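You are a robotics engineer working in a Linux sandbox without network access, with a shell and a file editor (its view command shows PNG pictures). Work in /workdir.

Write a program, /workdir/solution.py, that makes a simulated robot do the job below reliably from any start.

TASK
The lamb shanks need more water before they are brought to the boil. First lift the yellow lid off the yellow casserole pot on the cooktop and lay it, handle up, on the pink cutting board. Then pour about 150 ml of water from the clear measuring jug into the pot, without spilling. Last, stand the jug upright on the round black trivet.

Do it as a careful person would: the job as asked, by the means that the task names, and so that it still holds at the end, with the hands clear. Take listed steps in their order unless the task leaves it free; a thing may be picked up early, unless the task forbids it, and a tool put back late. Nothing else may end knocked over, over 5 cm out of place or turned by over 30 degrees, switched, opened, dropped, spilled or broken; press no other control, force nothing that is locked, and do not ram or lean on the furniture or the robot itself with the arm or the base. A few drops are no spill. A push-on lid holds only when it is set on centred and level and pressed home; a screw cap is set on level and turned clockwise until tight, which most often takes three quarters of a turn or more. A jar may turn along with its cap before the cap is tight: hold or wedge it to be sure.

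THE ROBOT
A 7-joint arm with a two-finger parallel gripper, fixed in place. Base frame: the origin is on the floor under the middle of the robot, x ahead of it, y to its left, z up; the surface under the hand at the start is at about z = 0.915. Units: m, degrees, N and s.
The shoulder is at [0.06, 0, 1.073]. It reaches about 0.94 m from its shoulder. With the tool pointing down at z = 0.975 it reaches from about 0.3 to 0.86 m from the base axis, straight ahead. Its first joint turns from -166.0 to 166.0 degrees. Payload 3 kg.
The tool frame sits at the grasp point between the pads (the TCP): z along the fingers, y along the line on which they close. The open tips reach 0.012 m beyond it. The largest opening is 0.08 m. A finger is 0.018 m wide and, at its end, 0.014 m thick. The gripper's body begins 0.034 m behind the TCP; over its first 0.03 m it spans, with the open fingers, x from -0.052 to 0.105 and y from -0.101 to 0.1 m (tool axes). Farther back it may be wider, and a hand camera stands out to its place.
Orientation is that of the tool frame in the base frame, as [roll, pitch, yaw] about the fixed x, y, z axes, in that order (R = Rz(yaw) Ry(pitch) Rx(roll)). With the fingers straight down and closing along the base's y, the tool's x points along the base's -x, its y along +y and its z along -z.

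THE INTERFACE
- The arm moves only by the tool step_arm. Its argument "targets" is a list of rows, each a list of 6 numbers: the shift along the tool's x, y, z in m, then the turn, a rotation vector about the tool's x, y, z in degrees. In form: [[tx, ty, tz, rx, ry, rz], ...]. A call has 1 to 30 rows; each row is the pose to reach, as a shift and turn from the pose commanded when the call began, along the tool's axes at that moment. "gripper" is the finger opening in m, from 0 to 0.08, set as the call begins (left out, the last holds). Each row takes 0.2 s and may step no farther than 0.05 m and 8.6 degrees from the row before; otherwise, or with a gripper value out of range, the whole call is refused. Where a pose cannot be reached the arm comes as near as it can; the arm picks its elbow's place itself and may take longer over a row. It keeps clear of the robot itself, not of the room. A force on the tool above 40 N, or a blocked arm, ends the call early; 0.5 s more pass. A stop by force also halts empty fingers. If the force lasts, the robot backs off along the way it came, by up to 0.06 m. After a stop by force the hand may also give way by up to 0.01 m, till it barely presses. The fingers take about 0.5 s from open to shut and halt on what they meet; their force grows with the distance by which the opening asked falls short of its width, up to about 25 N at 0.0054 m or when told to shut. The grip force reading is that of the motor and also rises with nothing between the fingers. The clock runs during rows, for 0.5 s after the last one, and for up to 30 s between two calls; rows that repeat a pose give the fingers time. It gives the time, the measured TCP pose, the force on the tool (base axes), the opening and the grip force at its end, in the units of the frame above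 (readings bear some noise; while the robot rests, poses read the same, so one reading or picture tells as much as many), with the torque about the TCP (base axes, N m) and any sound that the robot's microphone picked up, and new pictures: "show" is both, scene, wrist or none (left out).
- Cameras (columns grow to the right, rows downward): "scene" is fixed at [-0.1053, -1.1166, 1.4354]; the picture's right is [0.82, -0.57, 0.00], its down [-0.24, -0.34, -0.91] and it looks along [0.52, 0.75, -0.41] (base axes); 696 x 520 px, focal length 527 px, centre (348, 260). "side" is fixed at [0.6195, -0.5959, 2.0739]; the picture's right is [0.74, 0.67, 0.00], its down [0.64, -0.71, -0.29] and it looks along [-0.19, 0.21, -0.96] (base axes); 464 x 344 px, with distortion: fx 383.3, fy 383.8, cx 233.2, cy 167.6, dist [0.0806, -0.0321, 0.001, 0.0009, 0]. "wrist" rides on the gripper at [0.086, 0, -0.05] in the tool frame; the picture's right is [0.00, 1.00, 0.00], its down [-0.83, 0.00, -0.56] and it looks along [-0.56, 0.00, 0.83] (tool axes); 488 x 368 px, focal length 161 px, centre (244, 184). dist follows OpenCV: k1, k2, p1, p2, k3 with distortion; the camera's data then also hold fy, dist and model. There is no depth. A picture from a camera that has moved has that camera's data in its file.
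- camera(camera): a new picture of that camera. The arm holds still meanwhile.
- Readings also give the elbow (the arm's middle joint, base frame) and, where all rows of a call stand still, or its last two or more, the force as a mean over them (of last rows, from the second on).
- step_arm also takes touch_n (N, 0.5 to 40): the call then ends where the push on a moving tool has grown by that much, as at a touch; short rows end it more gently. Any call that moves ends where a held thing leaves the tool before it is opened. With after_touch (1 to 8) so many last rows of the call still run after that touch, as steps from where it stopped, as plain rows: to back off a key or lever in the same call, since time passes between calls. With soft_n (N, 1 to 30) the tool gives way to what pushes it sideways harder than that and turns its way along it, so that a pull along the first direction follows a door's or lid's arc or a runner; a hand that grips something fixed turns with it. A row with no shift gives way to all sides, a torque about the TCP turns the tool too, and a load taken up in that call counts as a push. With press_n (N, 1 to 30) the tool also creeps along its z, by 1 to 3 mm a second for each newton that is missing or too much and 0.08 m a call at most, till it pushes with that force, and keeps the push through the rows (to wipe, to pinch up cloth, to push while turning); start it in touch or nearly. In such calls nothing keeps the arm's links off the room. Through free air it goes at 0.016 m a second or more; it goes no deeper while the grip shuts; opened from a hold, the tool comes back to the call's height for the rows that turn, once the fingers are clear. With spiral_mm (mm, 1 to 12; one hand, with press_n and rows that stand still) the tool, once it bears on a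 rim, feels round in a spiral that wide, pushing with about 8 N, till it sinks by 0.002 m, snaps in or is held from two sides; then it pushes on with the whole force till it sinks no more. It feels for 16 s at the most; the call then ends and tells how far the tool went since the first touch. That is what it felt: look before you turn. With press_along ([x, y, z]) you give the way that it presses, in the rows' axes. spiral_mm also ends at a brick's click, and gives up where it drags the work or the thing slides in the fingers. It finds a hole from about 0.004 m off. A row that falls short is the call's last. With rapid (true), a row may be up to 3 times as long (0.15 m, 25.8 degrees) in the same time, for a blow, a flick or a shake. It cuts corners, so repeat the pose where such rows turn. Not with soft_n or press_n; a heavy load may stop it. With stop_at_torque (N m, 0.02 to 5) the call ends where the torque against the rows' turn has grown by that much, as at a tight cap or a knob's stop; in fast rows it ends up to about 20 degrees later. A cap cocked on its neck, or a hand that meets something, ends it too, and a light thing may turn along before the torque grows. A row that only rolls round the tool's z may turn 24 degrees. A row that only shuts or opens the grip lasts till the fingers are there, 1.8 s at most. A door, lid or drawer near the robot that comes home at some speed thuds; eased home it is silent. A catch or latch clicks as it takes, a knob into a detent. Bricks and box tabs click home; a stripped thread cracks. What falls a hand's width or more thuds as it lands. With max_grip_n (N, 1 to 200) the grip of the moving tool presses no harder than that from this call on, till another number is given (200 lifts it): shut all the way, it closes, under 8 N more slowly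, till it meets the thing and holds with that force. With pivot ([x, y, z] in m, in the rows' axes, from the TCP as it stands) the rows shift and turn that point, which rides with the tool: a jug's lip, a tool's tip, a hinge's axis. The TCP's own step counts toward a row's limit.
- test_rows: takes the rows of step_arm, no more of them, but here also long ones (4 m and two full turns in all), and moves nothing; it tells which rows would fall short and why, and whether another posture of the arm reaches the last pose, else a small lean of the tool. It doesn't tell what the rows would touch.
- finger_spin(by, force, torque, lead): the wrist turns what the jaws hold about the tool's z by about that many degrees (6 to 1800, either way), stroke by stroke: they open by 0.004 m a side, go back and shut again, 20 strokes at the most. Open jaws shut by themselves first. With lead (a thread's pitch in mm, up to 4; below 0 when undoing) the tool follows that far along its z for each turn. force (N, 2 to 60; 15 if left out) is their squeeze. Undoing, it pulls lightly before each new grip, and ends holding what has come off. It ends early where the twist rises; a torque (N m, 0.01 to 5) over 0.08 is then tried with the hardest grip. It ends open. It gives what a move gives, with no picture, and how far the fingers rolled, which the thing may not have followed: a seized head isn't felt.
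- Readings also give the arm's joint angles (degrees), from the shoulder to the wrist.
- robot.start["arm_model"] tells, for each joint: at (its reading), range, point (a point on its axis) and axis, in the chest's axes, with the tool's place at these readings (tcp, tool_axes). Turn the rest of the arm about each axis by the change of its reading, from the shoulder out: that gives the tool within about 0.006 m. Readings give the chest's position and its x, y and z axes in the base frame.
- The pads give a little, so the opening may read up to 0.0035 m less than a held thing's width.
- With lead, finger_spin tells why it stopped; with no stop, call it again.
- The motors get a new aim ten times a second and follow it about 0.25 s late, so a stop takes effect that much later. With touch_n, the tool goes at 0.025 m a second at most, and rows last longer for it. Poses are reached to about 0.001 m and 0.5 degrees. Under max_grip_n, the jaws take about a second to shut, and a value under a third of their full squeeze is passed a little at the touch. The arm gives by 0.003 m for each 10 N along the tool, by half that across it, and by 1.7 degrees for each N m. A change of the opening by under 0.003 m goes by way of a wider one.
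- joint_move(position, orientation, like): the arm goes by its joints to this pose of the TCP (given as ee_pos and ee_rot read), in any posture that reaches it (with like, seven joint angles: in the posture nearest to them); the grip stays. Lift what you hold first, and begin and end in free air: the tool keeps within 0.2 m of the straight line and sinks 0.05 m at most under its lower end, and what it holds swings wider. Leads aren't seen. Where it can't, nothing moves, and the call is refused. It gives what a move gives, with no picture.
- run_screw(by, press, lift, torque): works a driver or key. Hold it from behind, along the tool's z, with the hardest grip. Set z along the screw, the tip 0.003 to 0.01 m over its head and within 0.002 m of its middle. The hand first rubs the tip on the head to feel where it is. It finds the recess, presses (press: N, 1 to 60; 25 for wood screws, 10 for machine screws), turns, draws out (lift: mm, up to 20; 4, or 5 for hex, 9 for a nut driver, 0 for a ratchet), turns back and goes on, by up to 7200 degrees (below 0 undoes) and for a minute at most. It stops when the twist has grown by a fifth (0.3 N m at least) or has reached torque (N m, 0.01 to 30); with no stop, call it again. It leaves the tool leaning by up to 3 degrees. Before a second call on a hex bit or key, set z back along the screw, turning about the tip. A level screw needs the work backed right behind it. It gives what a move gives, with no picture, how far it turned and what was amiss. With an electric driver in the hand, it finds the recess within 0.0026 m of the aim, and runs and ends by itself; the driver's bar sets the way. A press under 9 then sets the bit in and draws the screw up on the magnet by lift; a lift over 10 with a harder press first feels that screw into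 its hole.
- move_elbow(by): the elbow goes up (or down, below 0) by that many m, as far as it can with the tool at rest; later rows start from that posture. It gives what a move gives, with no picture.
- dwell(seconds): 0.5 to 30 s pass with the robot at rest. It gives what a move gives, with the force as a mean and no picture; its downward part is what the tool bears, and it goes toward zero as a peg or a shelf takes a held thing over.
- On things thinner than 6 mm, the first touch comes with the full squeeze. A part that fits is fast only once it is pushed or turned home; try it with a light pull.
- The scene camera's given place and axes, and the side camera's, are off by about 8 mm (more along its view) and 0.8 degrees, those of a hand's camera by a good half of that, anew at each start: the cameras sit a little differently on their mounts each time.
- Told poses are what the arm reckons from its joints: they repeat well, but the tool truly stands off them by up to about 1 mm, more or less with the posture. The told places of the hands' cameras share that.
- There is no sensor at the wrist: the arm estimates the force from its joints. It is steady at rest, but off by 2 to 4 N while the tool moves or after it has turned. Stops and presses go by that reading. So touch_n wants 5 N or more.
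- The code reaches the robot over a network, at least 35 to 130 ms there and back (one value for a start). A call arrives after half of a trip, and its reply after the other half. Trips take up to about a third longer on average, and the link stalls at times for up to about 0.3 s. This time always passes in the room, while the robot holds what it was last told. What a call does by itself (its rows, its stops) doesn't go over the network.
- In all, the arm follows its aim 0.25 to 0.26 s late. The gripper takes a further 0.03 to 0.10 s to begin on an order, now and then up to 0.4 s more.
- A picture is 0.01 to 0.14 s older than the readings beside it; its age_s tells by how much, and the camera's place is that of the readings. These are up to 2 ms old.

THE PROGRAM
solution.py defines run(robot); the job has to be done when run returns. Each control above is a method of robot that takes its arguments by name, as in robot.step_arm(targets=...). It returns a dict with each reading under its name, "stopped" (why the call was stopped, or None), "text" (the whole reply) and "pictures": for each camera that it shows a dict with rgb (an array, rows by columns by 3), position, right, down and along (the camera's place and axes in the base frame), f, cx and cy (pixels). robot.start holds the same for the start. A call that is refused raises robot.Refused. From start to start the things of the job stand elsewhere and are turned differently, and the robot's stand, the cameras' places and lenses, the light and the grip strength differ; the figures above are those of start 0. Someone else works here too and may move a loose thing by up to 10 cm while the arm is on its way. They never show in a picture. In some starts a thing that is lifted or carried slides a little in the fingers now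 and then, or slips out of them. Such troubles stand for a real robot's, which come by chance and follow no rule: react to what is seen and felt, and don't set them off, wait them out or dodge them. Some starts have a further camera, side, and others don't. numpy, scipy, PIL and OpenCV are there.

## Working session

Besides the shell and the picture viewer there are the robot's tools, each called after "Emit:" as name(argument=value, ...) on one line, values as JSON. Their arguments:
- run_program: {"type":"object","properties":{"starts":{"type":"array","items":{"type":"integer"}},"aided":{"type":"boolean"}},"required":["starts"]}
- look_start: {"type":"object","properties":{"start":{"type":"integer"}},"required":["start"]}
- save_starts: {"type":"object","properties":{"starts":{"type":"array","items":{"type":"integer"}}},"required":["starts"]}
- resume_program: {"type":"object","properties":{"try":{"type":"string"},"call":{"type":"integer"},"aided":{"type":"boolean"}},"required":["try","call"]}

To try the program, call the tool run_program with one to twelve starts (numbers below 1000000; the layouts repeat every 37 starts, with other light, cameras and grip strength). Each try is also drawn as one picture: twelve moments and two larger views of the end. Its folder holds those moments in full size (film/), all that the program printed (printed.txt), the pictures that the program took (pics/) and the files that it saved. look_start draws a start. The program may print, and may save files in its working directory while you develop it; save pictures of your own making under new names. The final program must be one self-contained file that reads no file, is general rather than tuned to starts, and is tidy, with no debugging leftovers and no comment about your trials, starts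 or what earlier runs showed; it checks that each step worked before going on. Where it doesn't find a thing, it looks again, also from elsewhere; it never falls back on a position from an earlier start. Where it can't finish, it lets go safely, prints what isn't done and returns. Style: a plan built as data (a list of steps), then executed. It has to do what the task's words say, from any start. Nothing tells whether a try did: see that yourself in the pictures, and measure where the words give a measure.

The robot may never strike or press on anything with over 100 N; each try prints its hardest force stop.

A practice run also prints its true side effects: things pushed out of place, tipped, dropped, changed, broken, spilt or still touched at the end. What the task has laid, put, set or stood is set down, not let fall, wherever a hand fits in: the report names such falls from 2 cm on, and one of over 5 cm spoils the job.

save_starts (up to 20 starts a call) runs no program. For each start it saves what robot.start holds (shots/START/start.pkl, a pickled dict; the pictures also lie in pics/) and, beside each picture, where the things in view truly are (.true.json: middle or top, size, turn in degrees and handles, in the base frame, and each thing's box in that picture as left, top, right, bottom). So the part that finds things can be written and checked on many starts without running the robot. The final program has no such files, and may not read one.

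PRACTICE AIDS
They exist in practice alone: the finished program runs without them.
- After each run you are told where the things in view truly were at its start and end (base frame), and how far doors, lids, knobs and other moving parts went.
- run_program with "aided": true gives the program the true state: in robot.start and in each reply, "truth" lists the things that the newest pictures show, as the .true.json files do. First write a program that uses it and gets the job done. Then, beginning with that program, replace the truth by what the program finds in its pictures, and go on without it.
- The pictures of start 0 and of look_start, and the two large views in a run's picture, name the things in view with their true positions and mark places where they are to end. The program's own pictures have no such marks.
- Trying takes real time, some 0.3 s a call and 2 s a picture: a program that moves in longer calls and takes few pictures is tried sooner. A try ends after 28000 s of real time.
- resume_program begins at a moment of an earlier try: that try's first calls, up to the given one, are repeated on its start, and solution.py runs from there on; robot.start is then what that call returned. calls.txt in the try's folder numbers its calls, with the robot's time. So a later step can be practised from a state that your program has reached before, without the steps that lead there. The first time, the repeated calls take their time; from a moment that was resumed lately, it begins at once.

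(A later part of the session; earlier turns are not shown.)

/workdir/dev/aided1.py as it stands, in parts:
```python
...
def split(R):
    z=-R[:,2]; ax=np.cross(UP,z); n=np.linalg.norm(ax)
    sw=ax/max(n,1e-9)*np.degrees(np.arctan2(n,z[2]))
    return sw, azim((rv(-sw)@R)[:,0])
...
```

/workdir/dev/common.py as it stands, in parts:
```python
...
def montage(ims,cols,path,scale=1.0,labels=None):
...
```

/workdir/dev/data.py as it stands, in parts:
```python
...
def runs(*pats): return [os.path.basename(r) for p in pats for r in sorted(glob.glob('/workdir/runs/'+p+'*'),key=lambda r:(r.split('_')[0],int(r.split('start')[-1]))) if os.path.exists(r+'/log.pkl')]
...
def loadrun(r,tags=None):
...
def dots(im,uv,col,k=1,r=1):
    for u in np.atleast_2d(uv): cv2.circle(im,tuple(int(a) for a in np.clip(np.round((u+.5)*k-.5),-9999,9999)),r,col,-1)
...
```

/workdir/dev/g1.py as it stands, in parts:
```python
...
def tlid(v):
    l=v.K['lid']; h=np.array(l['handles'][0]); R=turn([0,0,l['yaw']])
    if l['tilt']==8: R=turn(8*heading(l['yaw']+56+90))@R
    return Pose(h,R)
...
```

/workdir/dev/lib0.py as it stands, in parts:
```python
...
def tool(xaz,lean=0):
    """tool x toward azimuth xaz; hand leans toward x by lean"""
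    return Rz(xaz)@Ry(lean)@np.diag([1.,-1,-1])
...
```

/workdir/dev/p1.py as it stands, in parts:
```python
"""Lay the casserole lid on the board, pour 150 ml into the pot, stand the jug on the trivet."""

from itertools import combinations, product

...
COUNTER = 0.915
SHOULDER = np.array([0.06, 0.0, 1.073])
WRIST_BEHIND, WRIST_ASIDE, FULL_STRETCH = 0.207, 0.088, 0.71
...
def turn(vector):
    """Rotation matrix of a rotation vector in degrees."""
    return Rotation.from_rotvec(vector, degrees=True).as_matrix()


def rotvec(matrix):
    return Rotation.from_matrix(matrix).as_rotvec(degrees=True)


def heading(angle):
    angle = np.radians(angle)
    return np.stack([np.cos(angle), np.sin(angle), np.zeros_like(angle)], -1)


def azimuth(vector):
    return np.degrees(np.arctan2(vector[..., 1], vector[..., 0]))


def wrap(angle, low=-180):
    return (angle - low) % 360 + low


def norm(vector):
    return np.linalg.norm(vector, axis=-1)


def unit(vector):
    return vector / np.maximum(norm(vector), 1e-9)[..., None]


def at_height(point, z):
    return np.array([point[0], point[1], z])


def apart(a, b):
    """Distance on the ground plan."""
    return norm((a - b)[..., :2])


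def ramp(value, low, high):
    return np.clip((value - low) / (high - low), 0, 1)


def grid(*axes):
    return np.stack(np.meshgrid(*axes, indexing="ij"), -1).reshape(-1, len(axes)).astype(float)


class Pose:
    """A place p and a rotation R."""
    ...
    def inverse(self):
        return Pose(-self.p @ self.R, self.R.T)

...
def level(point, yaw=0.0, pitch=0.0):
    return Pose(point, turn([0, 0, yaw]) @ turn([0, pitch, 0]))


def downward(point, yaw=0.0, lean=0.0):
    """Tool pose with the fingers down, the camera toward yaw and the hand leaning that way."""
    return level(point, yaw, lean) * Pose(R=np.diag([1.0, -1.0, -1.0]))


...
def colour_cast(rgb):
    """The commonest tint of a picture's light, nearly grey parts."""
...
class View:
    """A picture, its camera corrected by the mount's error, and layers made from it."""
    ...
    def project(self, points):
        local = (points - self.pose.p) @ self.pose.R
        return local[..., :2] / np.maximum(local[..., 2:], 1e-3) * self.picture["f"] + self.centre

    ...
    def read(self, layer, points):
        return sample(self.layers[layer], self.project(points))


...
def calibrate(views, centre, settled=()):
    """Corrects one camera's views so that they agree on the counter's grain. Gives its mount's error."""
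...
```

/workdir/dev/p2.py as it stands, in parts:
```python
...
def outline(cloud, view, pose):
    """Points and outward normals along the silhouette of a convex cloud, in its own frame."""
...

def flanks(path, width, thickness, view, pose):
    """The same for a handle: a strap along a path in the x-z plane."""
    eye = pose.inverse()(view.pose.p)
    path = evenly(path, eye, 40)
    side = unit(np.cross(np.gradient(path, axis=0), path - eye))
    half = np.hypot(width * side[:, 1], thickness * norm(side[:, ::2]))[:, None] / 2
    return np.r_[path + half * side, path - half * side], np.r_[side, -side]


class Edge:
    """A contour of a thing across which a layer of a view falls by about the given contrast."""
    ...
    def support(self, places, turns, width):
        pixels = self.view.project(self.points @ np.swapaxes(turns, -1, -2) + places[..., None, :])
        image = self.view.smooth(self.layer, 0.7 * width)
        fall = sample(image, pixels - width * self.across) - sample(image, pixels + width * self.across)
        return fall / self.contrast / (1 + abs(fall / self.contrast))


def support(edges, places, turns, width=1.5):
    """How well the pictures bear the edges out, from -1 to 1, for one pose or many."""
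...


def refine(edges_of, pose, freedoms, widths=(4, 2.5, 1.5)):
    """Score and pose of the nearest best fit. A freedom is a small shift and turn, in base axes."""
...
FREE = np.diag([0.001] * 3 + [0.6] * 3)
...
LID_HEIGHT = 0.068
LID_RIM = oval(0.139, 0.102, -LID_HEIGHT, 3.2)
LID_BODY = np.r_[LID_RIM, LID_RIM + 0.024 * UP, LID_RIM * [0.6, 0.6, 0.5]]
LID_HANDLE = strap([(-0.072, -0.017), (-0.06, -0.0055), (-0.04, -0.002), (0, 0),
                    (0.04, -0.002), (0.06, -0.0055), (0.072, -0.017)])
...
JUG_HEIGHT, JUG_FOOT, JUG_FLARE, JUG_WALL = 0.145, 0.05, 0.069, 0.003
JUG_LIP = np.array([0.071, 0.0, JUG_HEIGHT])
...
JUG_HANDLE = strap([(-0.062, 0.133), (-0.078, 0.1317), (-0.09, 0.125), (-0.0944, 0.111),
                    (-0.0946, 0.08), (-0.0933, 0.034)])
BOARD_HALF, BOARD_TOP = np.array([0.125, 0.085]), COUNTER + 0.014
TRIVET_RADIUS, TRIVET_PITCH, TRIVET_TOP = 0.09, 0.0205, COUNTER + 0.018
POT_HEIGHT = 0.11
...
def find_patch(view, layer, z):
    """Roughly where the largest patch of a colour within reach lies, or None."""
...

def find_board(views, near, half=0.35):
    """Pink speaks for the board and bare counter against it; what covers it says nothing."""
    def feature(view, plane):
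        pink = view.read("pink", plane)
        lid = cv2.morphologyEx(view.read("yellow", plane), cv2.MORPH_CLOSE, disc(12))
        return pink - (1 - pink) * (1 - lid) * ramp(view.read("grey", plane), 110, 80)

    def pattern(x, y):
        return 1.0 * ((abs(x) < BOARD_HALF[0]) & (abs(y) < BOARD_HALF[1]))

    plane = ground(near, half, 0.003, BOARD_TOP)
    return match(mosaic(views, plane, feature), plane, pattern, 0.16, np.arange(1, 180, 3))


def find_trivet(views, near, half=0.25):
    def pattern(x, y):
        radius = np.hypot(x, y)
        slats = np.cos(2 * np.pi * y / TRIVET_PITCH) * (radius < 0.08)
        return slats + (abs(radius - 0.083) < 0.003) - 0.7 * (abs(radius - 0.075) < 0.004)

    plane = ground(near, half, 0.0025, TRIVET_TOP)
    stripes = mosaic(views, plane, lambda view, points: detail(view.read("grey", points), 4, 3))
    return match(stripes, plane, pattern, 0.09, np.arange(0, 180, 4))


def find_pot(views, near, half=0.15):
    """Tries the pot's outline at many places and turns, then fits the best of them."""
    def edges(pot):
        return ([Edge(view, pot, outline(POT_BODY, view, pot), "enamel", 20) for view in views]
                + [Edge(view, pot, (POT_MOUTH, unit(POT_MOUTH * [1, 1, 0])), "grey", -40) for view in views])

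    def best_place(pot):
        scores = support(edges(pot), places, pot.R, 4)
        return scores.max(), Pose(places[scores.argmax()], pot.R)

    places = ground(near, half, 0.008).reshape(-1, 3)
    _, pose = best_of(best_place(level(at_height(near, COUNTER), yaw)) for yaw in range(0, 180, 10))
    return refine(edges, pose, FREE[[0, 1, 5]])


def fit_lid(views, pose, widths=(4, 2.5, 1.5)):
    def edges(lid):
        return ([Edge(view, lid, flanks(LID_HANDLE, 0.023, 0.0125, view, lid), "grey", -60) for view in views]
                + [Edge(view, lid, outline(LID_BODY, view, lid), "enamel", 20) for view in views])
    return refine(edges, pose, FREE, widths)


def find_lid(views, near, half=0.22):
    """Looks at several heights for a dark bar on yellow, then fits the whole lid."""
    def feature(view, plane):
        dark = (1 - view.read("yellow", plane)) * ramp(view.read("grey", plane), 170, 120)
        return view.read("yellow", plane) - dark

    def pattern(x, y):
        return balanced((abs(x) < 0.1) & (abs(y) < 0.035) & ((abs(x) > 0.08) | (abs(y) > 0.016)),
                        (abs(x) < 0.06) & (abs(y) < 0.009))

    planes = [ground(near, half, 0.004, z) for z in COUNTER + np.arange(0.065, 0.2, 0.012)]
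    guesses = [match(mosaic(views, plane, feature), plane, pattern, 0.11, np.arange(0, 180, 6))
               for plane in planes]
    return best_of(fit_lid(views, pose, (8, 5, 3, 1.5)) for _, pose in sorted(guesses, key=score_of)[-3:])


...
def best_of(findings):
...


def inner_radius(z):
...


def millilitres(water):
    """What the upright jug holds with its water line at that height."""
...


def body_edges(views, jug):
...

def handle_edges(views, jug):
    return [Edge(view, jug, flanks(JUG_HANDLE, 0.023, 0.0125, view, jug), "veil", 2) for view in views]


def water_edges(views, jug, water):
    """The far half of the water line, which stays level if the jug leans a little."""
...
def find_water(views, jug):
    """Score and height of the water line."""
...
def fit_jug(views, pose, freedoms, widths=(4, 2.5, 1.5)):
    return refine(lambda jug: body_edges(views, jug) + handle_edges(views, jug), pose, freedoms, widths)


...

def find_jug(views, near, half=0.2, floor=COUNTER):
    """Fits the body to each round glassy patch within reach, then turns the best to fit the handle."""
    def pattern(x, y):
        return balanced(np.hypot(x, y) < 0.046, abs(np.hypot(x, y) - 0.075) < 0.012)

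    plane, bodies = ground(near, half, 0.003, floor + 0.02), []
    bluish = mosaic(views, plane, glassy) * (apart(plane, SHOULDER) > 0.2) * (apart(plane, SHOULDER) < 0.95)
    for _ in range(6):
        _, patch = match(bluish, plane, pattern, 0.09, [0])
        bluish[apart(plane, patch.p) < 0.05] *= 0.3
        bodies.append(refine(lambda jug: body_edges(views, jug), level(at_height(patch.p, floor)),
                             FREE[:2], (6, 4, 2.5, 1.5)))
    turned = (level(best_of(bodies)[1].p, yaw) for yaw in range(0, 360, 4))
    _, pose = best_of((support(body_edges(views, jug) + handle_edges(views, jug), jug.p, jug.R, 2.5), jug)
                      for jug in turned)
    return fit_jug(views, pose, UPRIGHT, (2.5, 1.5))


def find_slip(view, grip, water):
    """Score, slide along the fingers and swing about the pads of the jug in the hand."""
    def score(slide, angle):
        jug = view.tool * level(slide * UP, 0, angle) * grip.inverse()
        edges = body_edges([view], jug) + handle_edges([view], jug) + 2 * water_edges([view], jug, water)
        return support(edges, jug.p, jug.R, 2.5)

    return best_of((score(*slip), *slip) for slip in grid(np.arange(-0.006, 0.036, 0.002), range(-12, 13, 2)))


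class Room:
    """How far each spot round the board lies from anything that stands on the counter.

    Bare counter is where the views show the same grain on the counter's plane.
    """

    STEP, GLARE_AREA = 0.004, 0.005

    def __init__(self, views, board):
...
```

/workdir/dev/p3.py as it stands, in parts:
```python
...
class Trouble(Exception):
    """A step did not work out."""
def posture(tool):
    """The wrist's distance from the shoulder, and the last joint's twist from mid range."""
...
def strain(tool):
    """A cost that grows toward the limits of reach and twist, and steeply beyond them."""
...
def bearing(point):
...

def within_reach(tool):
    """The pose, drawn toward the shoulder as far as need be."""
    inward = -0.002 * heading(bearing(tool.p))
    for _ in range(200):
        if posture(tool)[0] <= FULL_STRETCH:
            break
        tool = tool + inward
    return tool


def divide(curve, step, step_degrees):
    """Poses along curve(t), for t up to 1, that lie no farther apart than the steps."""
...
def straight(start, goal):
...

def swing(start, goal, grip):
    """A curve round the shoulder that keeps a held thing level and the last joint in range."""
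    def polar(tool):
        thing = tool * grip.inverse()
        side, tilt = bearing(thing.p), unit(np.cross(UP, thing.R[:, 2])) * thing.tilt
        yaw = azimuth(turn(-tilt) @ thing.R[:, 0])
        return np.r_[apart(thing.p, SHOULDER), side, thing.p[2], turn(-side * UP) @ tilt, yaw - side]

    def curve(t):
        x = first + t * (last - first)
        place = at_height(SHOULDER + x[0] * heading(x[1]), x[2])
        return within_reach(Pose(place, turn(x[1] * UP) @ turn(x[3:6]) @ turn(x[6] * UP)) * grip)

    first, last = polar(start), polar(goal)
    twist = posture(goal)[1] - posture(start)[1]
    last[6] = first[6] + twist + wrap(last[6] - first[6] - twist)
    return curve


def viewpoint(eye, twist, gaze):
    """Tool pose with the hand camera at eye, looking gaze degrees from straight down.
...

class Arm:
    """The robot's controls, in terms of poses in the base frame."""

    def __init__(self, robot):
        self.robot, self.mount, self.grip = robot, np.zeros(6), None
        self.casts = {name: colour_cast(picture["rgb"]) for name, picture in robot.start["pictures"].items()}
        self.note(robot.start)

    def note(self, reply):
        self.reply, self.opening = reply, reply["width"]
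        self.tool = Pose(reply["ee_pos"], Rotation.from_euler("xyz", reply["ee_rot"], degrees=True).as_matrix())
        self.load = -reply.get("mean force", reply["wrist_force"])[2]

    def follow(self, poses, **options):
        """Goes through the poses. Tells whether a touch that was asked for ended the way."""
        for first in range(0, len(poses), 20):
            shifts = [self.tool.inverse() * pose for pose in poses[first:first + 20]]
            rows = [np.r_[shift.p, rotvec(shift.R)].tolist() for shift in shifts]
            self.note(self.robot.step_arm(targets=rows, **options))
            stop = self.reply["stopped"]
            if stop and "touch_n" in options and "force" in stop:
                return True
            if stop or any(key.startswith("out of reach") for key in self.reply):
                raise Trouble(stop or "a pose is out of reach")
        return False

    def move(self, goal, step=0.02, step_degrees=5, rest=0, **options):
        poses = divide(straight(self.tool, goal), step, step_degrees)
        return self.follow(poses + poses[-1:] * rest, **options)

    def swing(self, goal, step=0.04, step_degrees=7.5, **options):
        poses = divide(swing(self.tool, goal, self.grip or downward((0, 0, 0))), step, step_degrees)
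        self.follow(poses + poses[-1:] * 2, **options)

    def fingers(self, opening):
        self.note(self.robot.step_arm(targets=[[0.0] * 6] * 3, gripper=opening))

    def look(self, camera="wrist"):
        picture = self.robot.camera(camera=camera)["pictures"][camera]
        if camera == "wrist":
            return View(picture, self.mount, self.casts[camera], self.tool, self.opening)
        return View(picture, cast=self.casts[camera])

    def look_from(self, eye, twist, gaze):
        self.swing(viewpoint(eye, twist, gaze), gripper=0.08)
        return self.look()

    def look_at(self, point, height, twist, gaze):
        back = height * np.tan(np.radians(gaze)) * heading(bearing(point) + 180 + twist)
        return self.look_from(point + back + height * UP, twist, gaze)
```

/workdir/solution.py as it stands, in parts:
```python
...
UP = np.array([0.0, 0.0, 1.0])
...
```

```bash
cd /workdir/dev && python3 - <<'E'
s=open('p2.py').read()
i=s.index('def fit_lid('); j=s.index('def find_lid(')
s=s[:i]+'''def lid_edges(views, lid):
    return ([Edge(view, lid, flanks(LID_HANDLE, 0.023, 0.0125, view, lid), "grey", -60) for view in views]
            + [Edge(view, lid, outline(LID_BODY, view, lid), "enamel", 20) for view in views])


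def fit_lid(views, pose, widths=(4, 2.5, 1.5)):
    return refine(lambda lid: lid_edges(views, lid), pose, FREE, widths)


'''+s[j:]
open('p2.py','w').write(s)
E
grep -n "def tlid" -A8 g1.py; cat > t20.py <<'E'
from data import *
from g1 import tlid
ims=[]
for r in runs('010','007'):
    V=loadrun(r,['lidlift','lidover','lidlow']); o=[]
    for v in V[:3]:
        if v.o['wrist_force'][2]>-9: continue
        T=tlid(v); 
        if T.R[:,0]@v.tool.R[:,0]<0: T=T*level([0,0,0],180)
        N=level(v.tool.p+.012*UP,azimuth(v.tool.R[:,0]))
        def sc(s,a):
            l=N*level([0,0,-s],0,a); return support(lid_edges([v],l),l.p,l.R,4)
        c=best_of((sc(s,a),s,a) for s in np.arange(-.006,.03,.002) for a in range(-12,13,2))
        f=fit_lid([v],N*level([0,0,-c[1]],0,c[2]))
        d=N.inverse()*T; e=N.inverse()*f[1]
        o.append('%s T%.0f/%.0f(%d): %.2f %.0f/%d ; %.2f %.0f/%.0f'%(v.tag[-4:],-d.p[2]*1000,rotvec(d.R)[1],v.K['lid']['tilt'],c[0],c[1]*1000,c[2],f[0],-e.p[2]*1000,rotvec(e.R)[1]))
        if v.tag=='lidover':
            im=v.picture['rgb'].copy(); l=N*level([0,0,-c[1]],0,c[2])
            for e in lid_edges([v],l): dots(im,v.project(l(e.points)),(255,0,0))
            ims.append(im)
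    print(r[4:],' | '.join(o))
montage(ims[:8],4,'/tmp/m.png',.8)
E
python3 t20.py
```

```text
2:def tlid(v):
3-    l=v.K['lid']; h=np.array(l['handles'][0]); R=turn([0,0,l['yaw']])
4-    if l['tilt']==8: R=turn(8*heading(l['yaw']+56+90))@R
5-    return Pose(h,R)
6-def model(x):
7-    H=strap([(-x[0],x[1]),(-.058,x[2]),(-.04,x[3]),(0,x[4]),(.04,x[3]),(.058,x[2]),(x[0],x[1])])
8-    B=np.concatenate([oval(x[7],x[8],x[9],x[14]*100),oval(x[7],x[8],x[10],x[14]*100)]+[oval(x[7]*k,x[8]*k,z,x[14]*100) for k,z in zip((.9,.7,.4),x[11:14])])
9-    return H,B
10-def edges(V,x):
start2 
start3 lift T-2/4(8): 0.22 14/4 ; 0.22 7/3 | over T-2/4(8): 0.16 4/-4 ; 0.21 2/-1 | dlow T-3/4(8): 0.17 12/6 ; 0.20 14/3
start4 lift T-3/4(8): 0.20 2/-4 ; 0.33 -8/4 | over T-3/4(8): 0.21 8/-8 ; 0.17 2/-6 | dlow T-3/4(8): 0.20 2/-2 ; 0.37 -7/5
start5 lift T3/0(2): 0.35 -6/2 ; 0.47 0/2 | over T3/0(3): 0.32 4/-4 ; 0.41 0/-1 | dlow T3/0(3): 0.35 4/-4 ; 0.44 0/-2
start7 
start9 lift T1/0(6): 0.28 16/0 ; 0.26 4/4 | over T2/0(4): 0.28 8/2 ; 0.31 1/2 | dlow T2/0(4): 0.29 8/2 ; 0.40 -2/2
start10 lift T2/0(5): 0.31 8/2 ; 0.25 8/6 | over T2/0(5): 0.28 12/0 ; 0.40 0/2 | dlow T2/0(5): 0.29 12/0 ; 0.42 -0/3
start14 lift T2/0(4): 0.54 0/-4 ; 0.52 -1/-2 | over T3/0(3): 0.52 2/-4 ; 0.50 -0/-1
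start19 lift T-4/4(8): 0.20 8/6 ; 0.20 1/4 | over T-3/0(7): 0.20 6/6 ; 0.22 -0/5 | dlow T-4/0(7): 0.21 6/6 ; 0.23 1/4
start24 lift T1/0(5): 0.29 8/2 ; 0.23 7/6 | over T1/0(4): 0.27 12/0 ; 0.36 -1/3 | dlow T1/0(4): 0.30 12/0 ; 0.40 -1/3
start30 lift T3/0(6): 0.33 10/-6 ; 0.54 -0/-2 | over T4/0(3): 0.49 2/-4 ; 0.48 1/-2
start34 lift T1/0(5): 0.30 14/0 ; 0.46 -0/4 | over T2/0(2): 0.37 2/2 ; 0.46 1/3 | dlow T2/0(2): 0.38 2/2 ; 0.49 0/3
start1 lift T13/0(2): 0.30 8/2 ; 0.33 8/1 | over T13/0(2): 0.34 10/2 ; 0.36 8/4 | dlow T13/0(2): 0.38 8/4 ; 0.42 8/3
start2 lift T14/0(0): 0.47 14/0 ; 0.45 11/2 | over T19/0(0): 0.41 14/2 ; 0.38 16/1 | dlow T23/0(19): 0.23 26/-12 ; 0.39 19/-16
start14 lift T13/0(1): 0.54 10/0 ; 0.51 11/1 | lift T13/0(0): 0.48 12/0 ; 0.43 11/1
start16 lift T14/0(3): 0.50 14/2 ; 0.45 12/5 | over T15/0(2): 0.44 14/2 ; 0.40 13/4 | dlow T15/0(2): 0.46 14/2 ; 0.41 13/4
```

View /tmp/m.png

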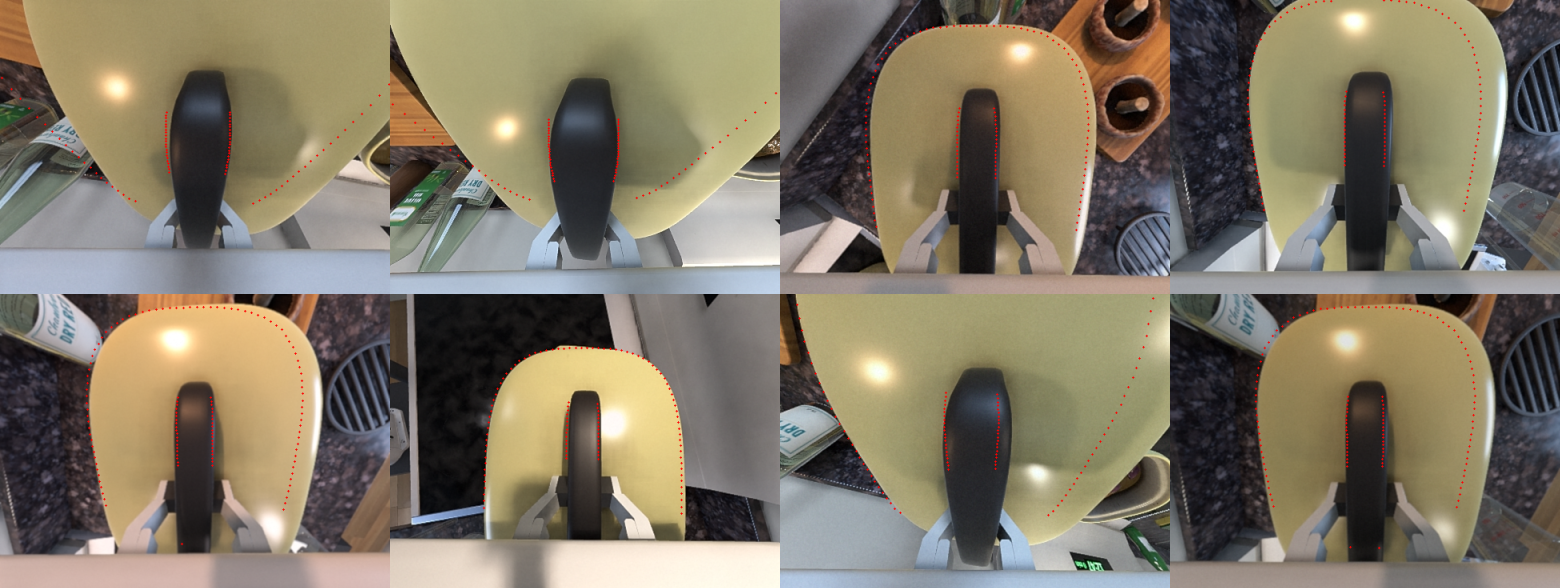

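```bash
cd /workdir/dev && python3 - <<'E'
s=open('p2.py').read()
i=s.index('def find_slip('); j=s.index('class Room')
s=s[:i]+'''def find_slip(view, grip, edges_of):
    """Score and pose of a held thing, which can slide down between the pads and swing about them."""
    across = view.tool.R[:, 1]
    downhill = unit(across * across[2] - UP)
    poses = (view.tool * level((0, 0, 0), 0, angle) * grip.inverse() + slide * downhill
             for slide, angle in grid(np.arange(-0.006, 0.036, 0.002), range(-12, 13, 2)))
    return best_of((support(edges_of([view], pose), pose.p, pose.R, 2.5), pose) for pose in poses)


'''+s[j:]
s=s.replace('def find_jug(views, near, half=0.2, floor=COUNTER):','def find_jug(views, near, half):').replace('floor + 0.02','near[2] + 0.02').replace('at_height(patch.p, floor)','at_height(patch.p, near[2])')
for a in ('find_board(views, near, half=0.35)','find_trivet(views, near, half=0.25)','find_pot(views, near, half=0.15)','find_lid(views, near, half=0.22)'):
    assert a in s; s=s.replace(a,a[:a.index('=')]+')')
s=s.replace('''def handle_edges(views, jug):
    return [Edge(view, jug, flanks(JUG_HANDLE, 0.023, 0.0125, view, jug), "veil", 2) for view in views]
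''','''def jug_edges(views, jug):
    return body_edges(views, jug) + [Edge(view, jug, flanks(JUG_HANDLE, view, jug), "veil", 2) for view in views]
''').replace('body_edges(views, jug) + handle_edges(views, jug)','jug_edges(views, jug)').replace('flanks(LID_HANDLE, 0.023, 0.0125, view, lid)','flanks(LID_HANDLE, view, lid)').replace('def flanks(path, width, thickness, view, pose):','def flanks(path, view, pose, width=0.023, thickness=0.0125):')
s=s.replace('''    _, pose = best_of((support(jug_edges(views, jug), jug.p, jug.R, 2.5), jug)
                      for jug in turned)''','''    _, pose = best_of((support(jug_edges(views, jug), jug.p, jug.R, 2.5), jug) for jug in turned)''')
open('p2.py','w').write(s)
s=open('p1.py').read()
s=s.replace('from itertools import combinations, product','from collections import Counter, namedtuple\nfrom itertools import combinations')
open('p1.py','w').write(s)
s=open('p3.py').read()
s=s.replace('''def swing(start, goal, grip):
    """A curve round the shoulder that keeps a held thing level and the last joint in range."""''','''def swing(start, goal, grip, tuck=0.0):
    """A curve round the shoulder, drawn in midway by tuck, that keeps the last joint in range."""''').replace('SHOULDER + x[0] * heading(x[1])','SHOULDER + (x[0] - 4 * tuck * t * (1 - t)) * heading(x[1])')
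i=s.index('class Arm')
s=s[:i]+'''class Arm:
    """The robot's controls, in terms of poses in the base frame."""

    def __init__(self, robot):
        self.robot, self.mounts = robot, {"wrist": np.zeros(6), "scene": np.zeros(6)}
        self.casts = {name: colour_cast(robot.camera(camera=name)["pictures"][name]["rgb"]) for name in self.mounts}
        self.note(robot.start)

    def note(self, reply):
        self.reply, self.opening = reply, reply["width"]
        self.tool = Pose(reply["ee_pos"], Rotation.from_euler("xyz", reply["ee_rot"], degrees=True).as_matrix())
        self.load = -reply.get("mean force", reply["wrist_force"])[2]

    def follow(self, poses, **options):
        """Goes through the poses. Tells whether a touch that was asked for ended the way."""
        for first in range(0, len(poses), 30):
            shifts = [self.tool.inverse() * pose for pose in poses[first:first + 30]]
            rows = [np.r_[shift.p, rotvec(shift.R)].tolist() for shift in shifts]
            try:
                self.note(self.robot.step_arm(targets=rows, **options))
            except self.robot.Refused as refusal:
                raise Trouble(str(refusal)) from refusal
            stop = self.reply["stopped"]
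            if stop and "touch_n" in options and "force" in stop:
                return True
            if stop or any(key.startswith("out of reach") for key in self.reply):
                raise Trouble(stop or "a pose is out of reach")
        return False

    def move(self, goal, step=0.02, step_degrees=4, rest=0, **options):
        poses = divide(straight(self.tool, goal), step, step_degrees)
        return self.follow(poses + poses[-1:] * rest, **options)

    def swing(self, goal, grip=downward((0, 0, 0)), tuck=0.0, speed=1.0, **options):
        poses = divide(swing(self.tool, goal, grip, tuck), 0.04 * speed, 7.5 * speed)
        self.follow(poses + poses[-1:] * 2, **options)

    def fingers(self, opening):
        self.follow([self.tool] * 3, gripper=opening)

    def withdraw(self):
        """Draws the fingers back, leaning toward the shoulder if reach is short."""
        goal = self.tool * Pose(-0.055 * UP)
        for _ in range(15):
            if posture(goal)[0] > FULL_STRETCH:
                goal = Pose(goal.p, turn(heading(bearing(goal.p) - 90)) @ goal.R)
        self.move(goal, 0.01)

    def look(self, camera="wrist"):
        picture = self.robot.camera(camera=camera)["pictures"][camera]
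        tool = self.tool if camera == "wrist" else None
        return View(picture, self.mounts[camera], self.casts[camera], tool, self.opening)

    def look_from(self, eye, twist, gaze):
        self.swing(viewpoint(eye, twist, gaze), gripper=0.08)
        return self.look()

    def look_at(self, point, height, twist, gaze):
        back = height * np.tan(np.radians(gaze)) * heading(bearing(point) + 180 + twist)
        return self.look_from(point + back + height * UP, twist, gaze)


'''
s=s.replace('''def within_reach(tool):''','''def around(distance, angle, z):
    """The point at that distance and bearing from the shoulder."""
    return at_height(SHOULDER + distance * heading(angle), z)


def within_reach(tool):''').replace('at_height(SHOULDER + (x[0] - 4 * tuck * t * (1 - t)) * heading(x[1]), x[2])','around(x[0] - 4 * tuck * t * (1 - t), x[1], x[2])')
open('p3.py','w').write(s)
E
cat > p4.py <<'E'
# ---------------------------------------------------------------- choosing grips, places and ways

def cheapest(choices):
    """The one of least cost among (cost, choice) pairs."""
    choices = list(choices)
    if not choices:
        raise Trouble("there is no place for it")
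    return min(choices, key=score_of)[1]


def lid_places(board, room, failed):
    """Costs and poses of the lid on the board: near its middle, well borne and clear of other things."""
    offsets = np.arange(-0.04, 0.041, 0.01)
    for x, y, yaw in grid(offsets, offsets, range(0, 360, 10)):
        lid = board * level((x, y, LID_HEIGHT), yaw)
        rim = lid(LID_RIM)
        borne = np.flatnonzero((abs(board.inverse()(rim)[:, :2]) < BOARD_HALF - 0.006).all(1)) / len(rim)
        if np.hypot(x, y) < 0.043 and len(borne) > 2 and np.diff(np.r_[borne, borne[0] + 1]).max() < 0.4:
            gap = room.gap(rim).min()
            tried = sum(norm(other(LID_RIM) - rim[0]).min() < 0.015 for other in failed)
            yield (30 * np.hypot(x, y) + 5 / len(borne) + 2 * tried
                   + 15 * max(0, 0.04 - gap) + 200 * max(0, 0.015 - gap)), lid


def lid_place(places, grip):
    return min(((cost + strain(lid * grip + 0.04 * UP), lid) for cost, lid in places), key=score_of)


def lid_grips(lid, places):
    """Costs of gripping the handle either way round, with the hand leaning along it."""
    for lean in range(-35, 31, 5):
        grip = downward(-0.0115 * UP, 0, lean)
        cost = lid_place(places, grip)[0] + 0.02 * abs(lean)
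        for way in (lid, lid * level((0, 0, 0), 180)):
            yield cost + strain(way * grip + 0.02 * UP), (way, grip)


def jug_grips(jug):
    """Costs of pinching the flared wall on either side of the handle, with the camera over the handle."""
    for side in (1, -1):
        angle = 180 - 32 * side
        wall = Pose(0.0569 * heading(angle) + 0.119 * UP, turn(4 * heading(angle + 90)))
        grip = wall * downward((0, 0, 0), angle + 90 * side)
        yield strain(jug * grip) + 0.01 * side, grip


def jug_places(trivet, grip, tool):
    """Costs and poses of the jug on the trivet."""
    for offset, yaw in grid(np.arange(0, 0.036, 0.005), range(0, 360, 10)):
        jug = level(trivet.p - offset * heading(bearing(trivet.p)), yaw)
        twist = posture(jug * grip)[1] - posture(tool)[1]
        yield strain(jug * grip + 0.02 * UP) + 40 * offset + 0.002 * abs(twist), jug


def detours(start, goal, grip, obstacles):
    """Costs of tucking a swing in, so that the held thing passes the obstacles at a distance."""
    for tuck in np.arange(0, 0.25, 0.03):
        curve = swing(start, goal, grip, tuck)
        path = np.array([(curve(t) * grip.inverse()).p for t in np.linspace(0, 1, 25)])
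        yield 0.01 * tuck + sum(ramp(apart(path, point), 0.29, 0) ** 2 for point in obstacles).sum(), tuck


def tilt_that_leaves(amount):
    """The jug's tilt at which so many millilitres stay below its lip."""
    def held(tilt):
        z = np.arange(JUG_WALL + 0.0005, JUG_HEIGHT, 0.001)
        radius = inner_radius(z)
        chord = np.clip((SPOUT_RADIUS - (JUG_HEIGHT - z) / np.tan(np.radians(tilt))) / radius, -1, 1)
        return 1e3 * (radius ** 2 * (np.arccos(chord) - chord * np.sqrt(1 - chord ** 2))).sum()

    return brentq(lambda tilt: held(tilt) - max(amount, 5), 1, 90)


def pouring(pot, tilt, back):
    """The jug tilted along the pot, its foot clear of the rim and its lip so far short of the middle."""
    side = bearing(pot.p)
    yaw = side + 180 + np.clip((pot.yaw - side) % 180, 45, 90)
    height = POT_HEIGHT + 0.025 + JUG_HEIGHT * np.cos(np.radians(tilt + 8))
    return level(pot.p - back * heading(side) + height * UP, yaw, tilt) * Pose(-JUG_LIP)


# ---------------------------------------------------------------- the job

AMOUNT, SPOUT_RADIUS = 150, 0.06
SURVEY_HEIGHT, LID_CARRY, JUG_CARRY = COUNTER + 0.405, COUNTER + 0.26, COUNTER + 0.048

# A finder's score must pass sure. The thing is looked at from that height and gaze, once for each twist.
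Thing = namedtuple("Thing", "name finder sure height gaze twists")
LID = Thing("lid", find_lid, 0.33, 0.2, 30, (50, -40))
POT = Thing("pot", find_pot, 0.28, 0.38, 20, (-25, 25))
JUG = Thing("jug", find_jug, 0.42, 0.29, 22, (-60, 60, 170))
BOARD = Thing("board", find_board, 0.4, 0.36, 20, (0, 40))
TRIVET = Thing("trivet", find_trivet, 0.52, 0.3, 20, (0,))


class Job:
    """What is known of the things, and the actions that the plan is made of."""

    def __init__(self, robot):
        self.arm, self.poses, self.views = Arm(robot), {}, []
        self.room, self.failed_places = None, []
        self.held, self.grip, self.first_grip, self.trail, self.regrips = None, None, None, [], Counter()
        self.full, self.water, self.pours = None, None, 0

    # Looking

    def spot(self, thing, colour, z):
        """A rough place from the fixed camera, or else from the hand camera in several places."""
        place = find_patch(self.arm.look("scene"), colour, z)
        for angle in bearing(self.arm.tool.p) + np.array([0, -30, -60, 30, 60]):
            if place is None:
                place = find_patch(self.arm.look_from(around(0.45, angle, SURVEY_HEIGHT), 0, 25), colour, z)
        if place is None:
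            raise Trouble(f"the {thing.name} is not to be seen")
        self.poses[thing] = Pose(place)

    def sweep(self):
        """Views of the counter round the board, on to the side away from the pot."""
        board = self.poses[BOARD].p
        away, far = np.sign(bearing(board) - bearing(self.poses[POT].p)), apart(board, SHOULDER)
        stations = [(0.5, -8, -30, 15), (0.36, 5, 40, 10), (0.5, 30, 100, 10),
                    (0.68, 25, 170, 5), (far - 0.1, 8, 140, 5), (far - 0.18, -4, 60, 20)]
        return [self.arm.look_from(around(distance, bearing(board) + away * angle, SURVEY_HEIGHT), twist, gaze)
                for distance, angle, twist, gaze in stations]

    def search(self, thing, views):
        """Takes the likeliest place of a thing in wide views."""
        middle, half = np.mean([view.pose.p for view in views], 0), 0.6
        if thing is POT:
            middle, half = self.poses[POT].p, 0.2
        self.poses[thing] = thing.finder(views, at_height(middle, COUNTER), half)[1]

    def locate(self, thing):
        """Measures a thing from close by. Where it isn't, searches the counter and looks from other sides."""
        for attempt, turned in enumerate((0, -20, 15, -35)):
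            near = self.poses[thing].p
            self.views = [self.arm.look_at(near, thing.height, twist + turned, thing.gaze) for twist in thing.twists]
            score, pose = thing.finder(self.views, near, 0.15 if thing is POT else 0.26)
            if score > thing.sure:
                self.poses[thing] = pose
                if apart(pose.p, near) < 0.07:
                    return pose
            elif attempt % 2 == 0:
                self.search(thing, self.sweep())
        raise Trouble(f"the {thing.name} is not to be seen")

    def has_moved(self, thing):
        """Whether the fixed camera shows the thing in a new place, which is then noted."""
        known = self.poses[thing]
        score, pose = thing.finder([self.arm.look("scene")], known.p, 0.13 if thing is POT else 0.28)
        turned = thing is BOARD and abs(wrap(2 * (pose.yaw - known.yaw))) > 30
        moved = score > thing.sure and (apart(pose.p, known.p) > 0.02 or turned)
        if moved:
            self.poses[thing] = pose
        return moved

    def shortfall(self):
        """The millilitres that have still to be poured."""
        return AMOUNT - (self.full - millilitres(self.water))

    def gauge(self, views, jug):
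        score, water = find_water(views, jug)
        if score > 0.25:
            self.water = water
            if not self.pours:
                self.full = millilitres(water)
        elif self.water is None:
            raise Trouble("the water line is not to be seen")

    # Handling

    def in_hand(self):
        return self.arm.tool * self.grip.inverse()

    def holds(self):
        return 0.0012 < self.arm.opening < 0.027 or self.arm.load > 9

    def take(self, thing, pose, grip, opening, fit):
        """Grips a thing and lifts it free, after a last look to see that it is still there."""
        arm, goal = self.arm, pose * grip
        arm.swing(within_reach(goal * Pose(-0.09 * UP)))
        arm.move(within_reach(goal * Pose(-0.055 * UP)), rest=2, gripper=opening)
        score, seen = fit([arm.look()], pose)
        if score < 0.6 * thing.sure or apart(seen(grip.p), goal.p) > 0.008:
            raise Trouble(f"the {thing.name} is no longer where it was")
        if arm.move(goal, 0.005, rest=1, touch_n=9) and norm(arm.tool.p - goal.p) > 0.005:
            raise Trouble("the fingers met something on the way")
        self.held, self.grip, self.first_grip, self.trail = thing, grip, grip, [pose]
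        arm.fingers(0)
        arm.move(within_reach(goal + 0.048 * UP), 0.006, rest=2)
        self.check_grip()

    def check_grip(self, regrip=True):
        """Notes how the thing sits in the fingers now, and asks for a fresh grip if it has slid far."""
        def filled_jug_edges(views, jug):
            return jug_edges(views, jug) + 2 * water_edges(views, jug, self.water)

        if not self.holds():
            raise Trouble(f"the {self.held.name} is not in the fingers")
        score, seen = find_slip(self.arm.look(), self.first_grip, lid_edges if self.held is LID else filled_jug_edges)
        grip = seen.inverse() * self.arm.tool
        slip = self.first_grip.inverse() * grip
        extent = max(norm(slip.p) / 0.011, norm(rotvec(slip.R)) / 5) if score > 0.28 else 0
        if extent > 0.6:
            self.grip = grip
        if extent > 1 and regrip and self.regrips[self.held] < 2:
            self.regrips[self.held] += 1
            raise Trouble(f"the {self.held.name} has slid in the fingers")

    def convey(self, pose):
        """Takes the held thing to a pose; the jug, which goes low, is kept away from the pot and the lid."""
        goal, tuck = within_reach(pose * self.grip), 0
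        if self.held is JUG and pose.tilt < 20 and self.in_hand().tilt < 20:
            obstacles = [SHOULDER, self.poses[POT].p, self.poses[LID].p]
            tuck = cheapest(detours(self.arm.tool, goal, self.grip, obstacles))
        self.arm.swing(goal, self.grip, tuck, 0.6)
        if not self.holds():
            raise Trouble(f"the {self.held.name} is not in the fingers")

    def carry(self, *poses):
        for pose in poses:
            self.trail.append(self.in_hand())
            self.convey(pose)

    def retrace(self, count):
        for _ in range(count):
            self.convey(self.trail[-1])
            self.trail.pop()

    def lower(self, pose):
        """Lowers the held thing till something bears it. Tells how far above the pose that was."""
        arm, goal, touch = self.arm, pose * self.grip, 14 if self.held is LID else 7
        way = divide(swing(arm.tool, goal + 0.025 * UP, self.grip), 0.005, 2)
        if not arm.follow(way, touch_n=touch):
            arm.move(goal + -0.025 * UP, 0.003, touch_n=touch)
        if arm.tool.p[2] > goal.p[2] + 0.005:
            arm.move(Pose(at_height(arm.tool.p, goal.p[2] - 0.025), arm.tool.R), 0.003, touch_n=touch)
        return arm.tool.p[2] - goal.p[2]

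    def release(self):
        self.poses[self.held] = self.in_hand()
        opening, self.held = 0.07 if self.held is LID else 0.03, None
        self.arm.fingers(opening)
        self.arm.withdraw()

    def put(self, pose):
        if self.lower(pose) > 0.025:
            raise Trouble(f"something is in the way of the {self.held.name}")
        self.release()

    def let_go(self):
        """Puts a held thing back the way it came, or else down where it is, and draws the hand away."""
        try:
            if self.held and self.holds():
                self.retrace(len(self.trail) - 1)
                self.put(self.trail[0])
        except Trouble as trouble:
            print(f"Could not put it back: {trouble}")
        try:
            if self.held:
                there = self.in_hand()
                below = level(at_height(there.p, COUNTER + LID_HEIGHT * (self.held is LID)), there.yaw)
                if self.holds():
                    self.lower(below)
                    self.release()
                else:
                    self.poses[self.held], self.held = below, None
            self.arm.move(within_reach(self.arm.tool + max(0, COUNTER + 0.23 - self.arm.tool.p[2]) * UP), 0.01)
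        except Trouble as trouble:
            print(f"Could not draw the hand away: {trouble}")

    # The steps

    def survey(self):
        self.spot(LID, "yellow", COUNTER + 0.13)
        self.spot(BOARD, "pink", BOARD_TOP)
        self.poses[POT] = Pose(at_height(self.poses[LID].p, COUNTER))
        scene, views = self.arm.look("scene"), self.sweep()
        middle = np.mean([view.pose.p for view in views], 0)
        self.arm.mounts = {"wrist": calibrate(views, middle), "scene": calibrate([scene], middle, views)}
        for thing in (JUG, TRIVET):
            self.search(thing, views)
        score, self.poses[BOARD] = find_board(views, self.poses[BOARD].p, 0.35)
        if score < 0.85:
            self.locate(BOARD)
            views = self.sweep()
        self.room = Room(views, self.poses[BOARD])

    def places_for_lid(self):
        return list(lid_places(self.poses[BOARD], self.room, self.failed_places))

    def pick_up_lid(self):
        lid, grip = cheapest(lid_grips(self.locate(LID), self.places_for_lid()))
        self.take(LID, lid, grip, 0.04, fit_lid)

    def lay_lid(self):
        lid, board = self.in_hand(), self.poses[BOARD].p
        lane = min(apart(lid.p, SHOULDER), apart(board, SHOULDER), 0.7) - 0.08
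        _, goal = lid_place(self.places_for_lid(), self.grip)
        self.carry(level(at_height(lid.p, LID_CARRY), lid.yaw),
                   level(around(lane, bearing(lid.p), LID_CARRY), lid.yaw))
        for _ in range(3):
            self.has_moved(BOARD)
            _, goal = lid_place(self.places_for_lid(), self.grip)
            self.carry(level(around(lane, bearing(goal.p), LID_CARRY), goal.yaw),
                       level(at_height(goal.p, LID_CARRY), goal.yaw))
            self.check_grip(regrip=False)
            if not self.has_moved(BOARD):
                self.failed_places.append(goal)
                return self.put(goal)
            self.retrace(1)
        raise Trouble("the board does not stay put")

    def check_lid(self):
        lid = self.locate(LID)
        offset = abs(self.poses[BOARD].inverse()(lid.p) - LID_HEIGHT * UP)
        if lid.tilt > 3.5 or (offset > np.r_[0.7 * BOARD_HALF, 0.007]).any():
            raise Trouble("it does not lie flat on the board")

    def find_pot_and_trivet(self):
        self.locate(POT)
        self.locate(TRIVET)

    def pick_up_jug(self):
        jug = self.locate(JUG)
        self.gauge(self.views, jug)
        self.take(JUG, jug, cheapest(jug_grips(jug)), 0.028, lambda views, pose: fit_jug(views, pose, FREE[:2]))

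    def pour(self):
        if self.shortfall() < 20:
            return
        rest = self.full - AMOUNT
        dry, last = tilt_that_leaves(self.full) - 7, tilt_that_leaves(rest) + 0.7 * self.pours
        for _ in range(3):
            pot = self.poses[POT]
            back = cheapest((strain(pouring(pot, dry, back) * self.grip) + strain(pouring(pot, last, back) * self.grip)
                             + 80 * back, back) for back in np.arange(0, 0.05, 0.005))
            self.carry(level(at_height(pot.p - 0.27 * heading(bearing(pot.p)), JUG_CARRY), pouring(pot, 0, 0).yaw))
            self.check_grip()
            self.carry(pouring(pot, dry, 0.24), pouring(pot, dry, back))
            if not self.has_moved(POT):
                break
            self.retrace(2)
        else:
            raise Trouble("the pot does not stay put")
        self.pours += 1
        for tilts in (np.r_[np.arange(dry + 2, dry + 9, 2), np.arange(dry + 8.5, last - 3, 0.5)],
                      np.r_[np.linspace(last - 3, last, 7), [last] * 15], np.linspace(last, dry, 11)):
            self.arm.follow([within_reach(pouring(pot, tilt, back) * self.grip) for tilt in tilts])
        self.retrace(2)
        self.water = brentq(lambda water: millilitres(water) - rest, -JUG_HEIGHT, JUG_HEIGHT)
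        self.check_grip(regrip=False)
        self.gauge([self.arm.look()], self.in_hand())
        if self.shortfall() > 50:
            raise Trouble("too little water has left the jug")

    def stand_jug(self):
        for _ in range(3):
            self.has_moved(TRIVET)
            goal = cheapest(jug_places(self.poses[TRIVET], self.grip, self.arm.tool))
            short = goal.p + 0.17 * unit(at_height(SHOULDER - goal.p, 0)) * ramp(apart(goal.p, SHOULDER), 0.35, 0.52)
            self.carry(level(at_height(short, JUG_CARRY), goal.yaw))
            self.check_grip(regrip=False)
            if not self.has_moved(TRIVET):
                self.carry(level(at_height(goal.p, JUG_CARRY), goal.yaw))
                if not self.has_moved(TRIVET):
                    return self.put(goal)
        raise Trouble("the trivet does not stay put")

    def check_jug(self):
        jug = self.locate(JUG)
        self.gauge(self.views, jug)
        if apart(jug.p, self.poses[TRIVET].p) > 0.05 or abs(jug.p[2] - TRIVET_TOP) > 0.009:
            raise Trouble("it does not stand on the trivet")
        if self.shortfall() >= 20:
            raise Trouble("too little water has left the jug")
        print(f"Poured about {AMOUNT - self.shortfall():.0f} ml.")

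    def clear_away(self):
        self.arm.swing(viewpoint(around(0.42, bearing(self.arm.tool.p), SURVEY_HEIGHT), 60, 25))


# After trouble, the plan is taken up again so many steps back.
Step = namedtuple("Step", "aim action back")
PLAN = [
    Step("look over the counter", Job.survey, 0),
    Step("lift the lid off the pot", Job.pick_up_lid, 0),
    Step("lay the lid on the board", Job.lay_lid, 1),
    Step("make sure of the lid", Job.check_lid, 2),
    Step("find the open pot and the trivet", Job.find_pot_and_trivet, 0),
    Step("pick up the jug", Job.pick_up_jug, 0),
    Step("pour the water into the pot", Job.pour, 1),
    Step("stand the jug on the trivet", Job.stand_jug, 2),
    Step("make sure of the jug and the amount", Job.check_jug, 3),
    Step("take the hand clear", Job.clear_away, 0),
]


def run(robot):
    job, index, setbacks = Job(robot), 0, Counter()
    while index < len(PLAN):
        step = PLAN[index]
        try:
            step.action(job)
            index += 1
        except Trouble as trouble:
            print(f"Could not {step.aim}: {trouble}")
            job.let_go()
            setbacks[step] += 1
            if setbacks[step] > 5:
                print("Not done:", "; ".join(left.aim for left in PLAN[index:]))
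                return
            index -= step.back
    print("Done.")
E
cat > logw.py <<'E'


import pickle, sys, time, traceback
_STEPS={s.action.__name__ for s in PLAN}|{'let_go'}
def _tag():
    fr=sys._getframe(2); t=[]
    while fr:
        if type(fr.f_locals.get('self')).__name__=='Job' and fr.f_code.co_name[0]!='<': t.append(fr.f_code.co_name)
        fr=fr.f_back
    return '.'.join(dict.fromkeys(t[-1:]+t[:1]))
class Logged:
    def __init__(s,r):
        s.r=r; s.start=r.start; s.Refused=r.Refused; s.log=[('start',dict(r.start))]
    def __getattr__(s,n):
        def f(**k):
            o=getattr(s.r,n)(**k); tag=_tag()
            s.log.append((tag,dict(o)))
            if 'ee_pos' in o: print('#',len(s.log)-1,tag,'t',o['clock'],o['ee_pos'],o['ee_rot'],'F',o['wrist_force'],'w',o['width'],o['finger_force'],'q',[round(q) for q in o['joint angles']],(o['stopped'] or '')[:100],[k for k in o if k.startswith('out of')] or '', {k:v for k,v in o.items() if 'sound' in k or 'heard' in k} or '')
            return o
        return f
def _fmt(x):
    if isinstance(x,Pose): return '%s y%.1f t%.1f'%(np.round(x.p,4),x.yaw,x.tilt)
    if isinstance(x,tuple): return ' '.join(map(_fmt,x))
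    return str(np.round(x,4))
def _spy(f):
    def g(*a,**k):
        t=time.time(); r=f(*a,**k); x=''
        if f.__name__=='find_slip': s=a[1].inverse()*r[1].inverse()*a[0].tool; x='SLIP %.0f %.0f'%(-1000*norm(s.p)*np.sign(s.p[2]),rotvec(s.R)[1])
        if f.__name__=='find_water': x='ML %.0f'%millilitres(r[1])
        if sys._getframe(1).f_code.co_name not in ('<genexpr>','find_jug'): print('@',len(_L.log)-1,_tag(),f.__name__,_fmt(r),x,'%.1fs'%(time.time()-t))
        return r
    return g
for _n in 'find_lid find_pot find_jug find_board find_trivet find_slip find_water fit_lid fit_jug calibrate'.split(): globals()[_n]=_spy(globals()[_n])
for _n in 'LID POT JUG BOARD TRIVET'.split(): globals()[_n]=globals()[_n]._replace(finder=globals()['find_'+_n.lower()])
_run=run
def run(robot):
    global _L
    np.set_printoptions(precision=4,suppress=True,linewidth=200)
    _L=Logged(robot)
    try: _run(_L)
    except Exception: print(traceback.format_exc())
    finally:
        pickle.dump(_L.log,open('log.pkl','wb')); print(' '*2500)
E
cat > build.sh <<'E'
cd /workdir/dev; python3 - "$@" <<'F'
import sys
s='\n\n\n'.join(open(f'p{i}.py').read().strip('\n') for i in (1,2,3,4))+'\n'
for x in sys.argv[1:]: s+=open(x).read()
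open('/workdir/solution.py','w').write(s)
F
E
sh build.sh logw.py; python3 - <<'E'
from data import *
for a in (300,150,142,70): print(a,tilt_that_leaves(a))
print(millilitres(.0437))
E
df -h /workdir | tail -1
```

```text
300 62.2025454753706
150 70.30199473543085
142 70.7994200892232
70 75.84117602800303
302.229492788559
/dev/vda        252G  2.7G   79G   4% /
```

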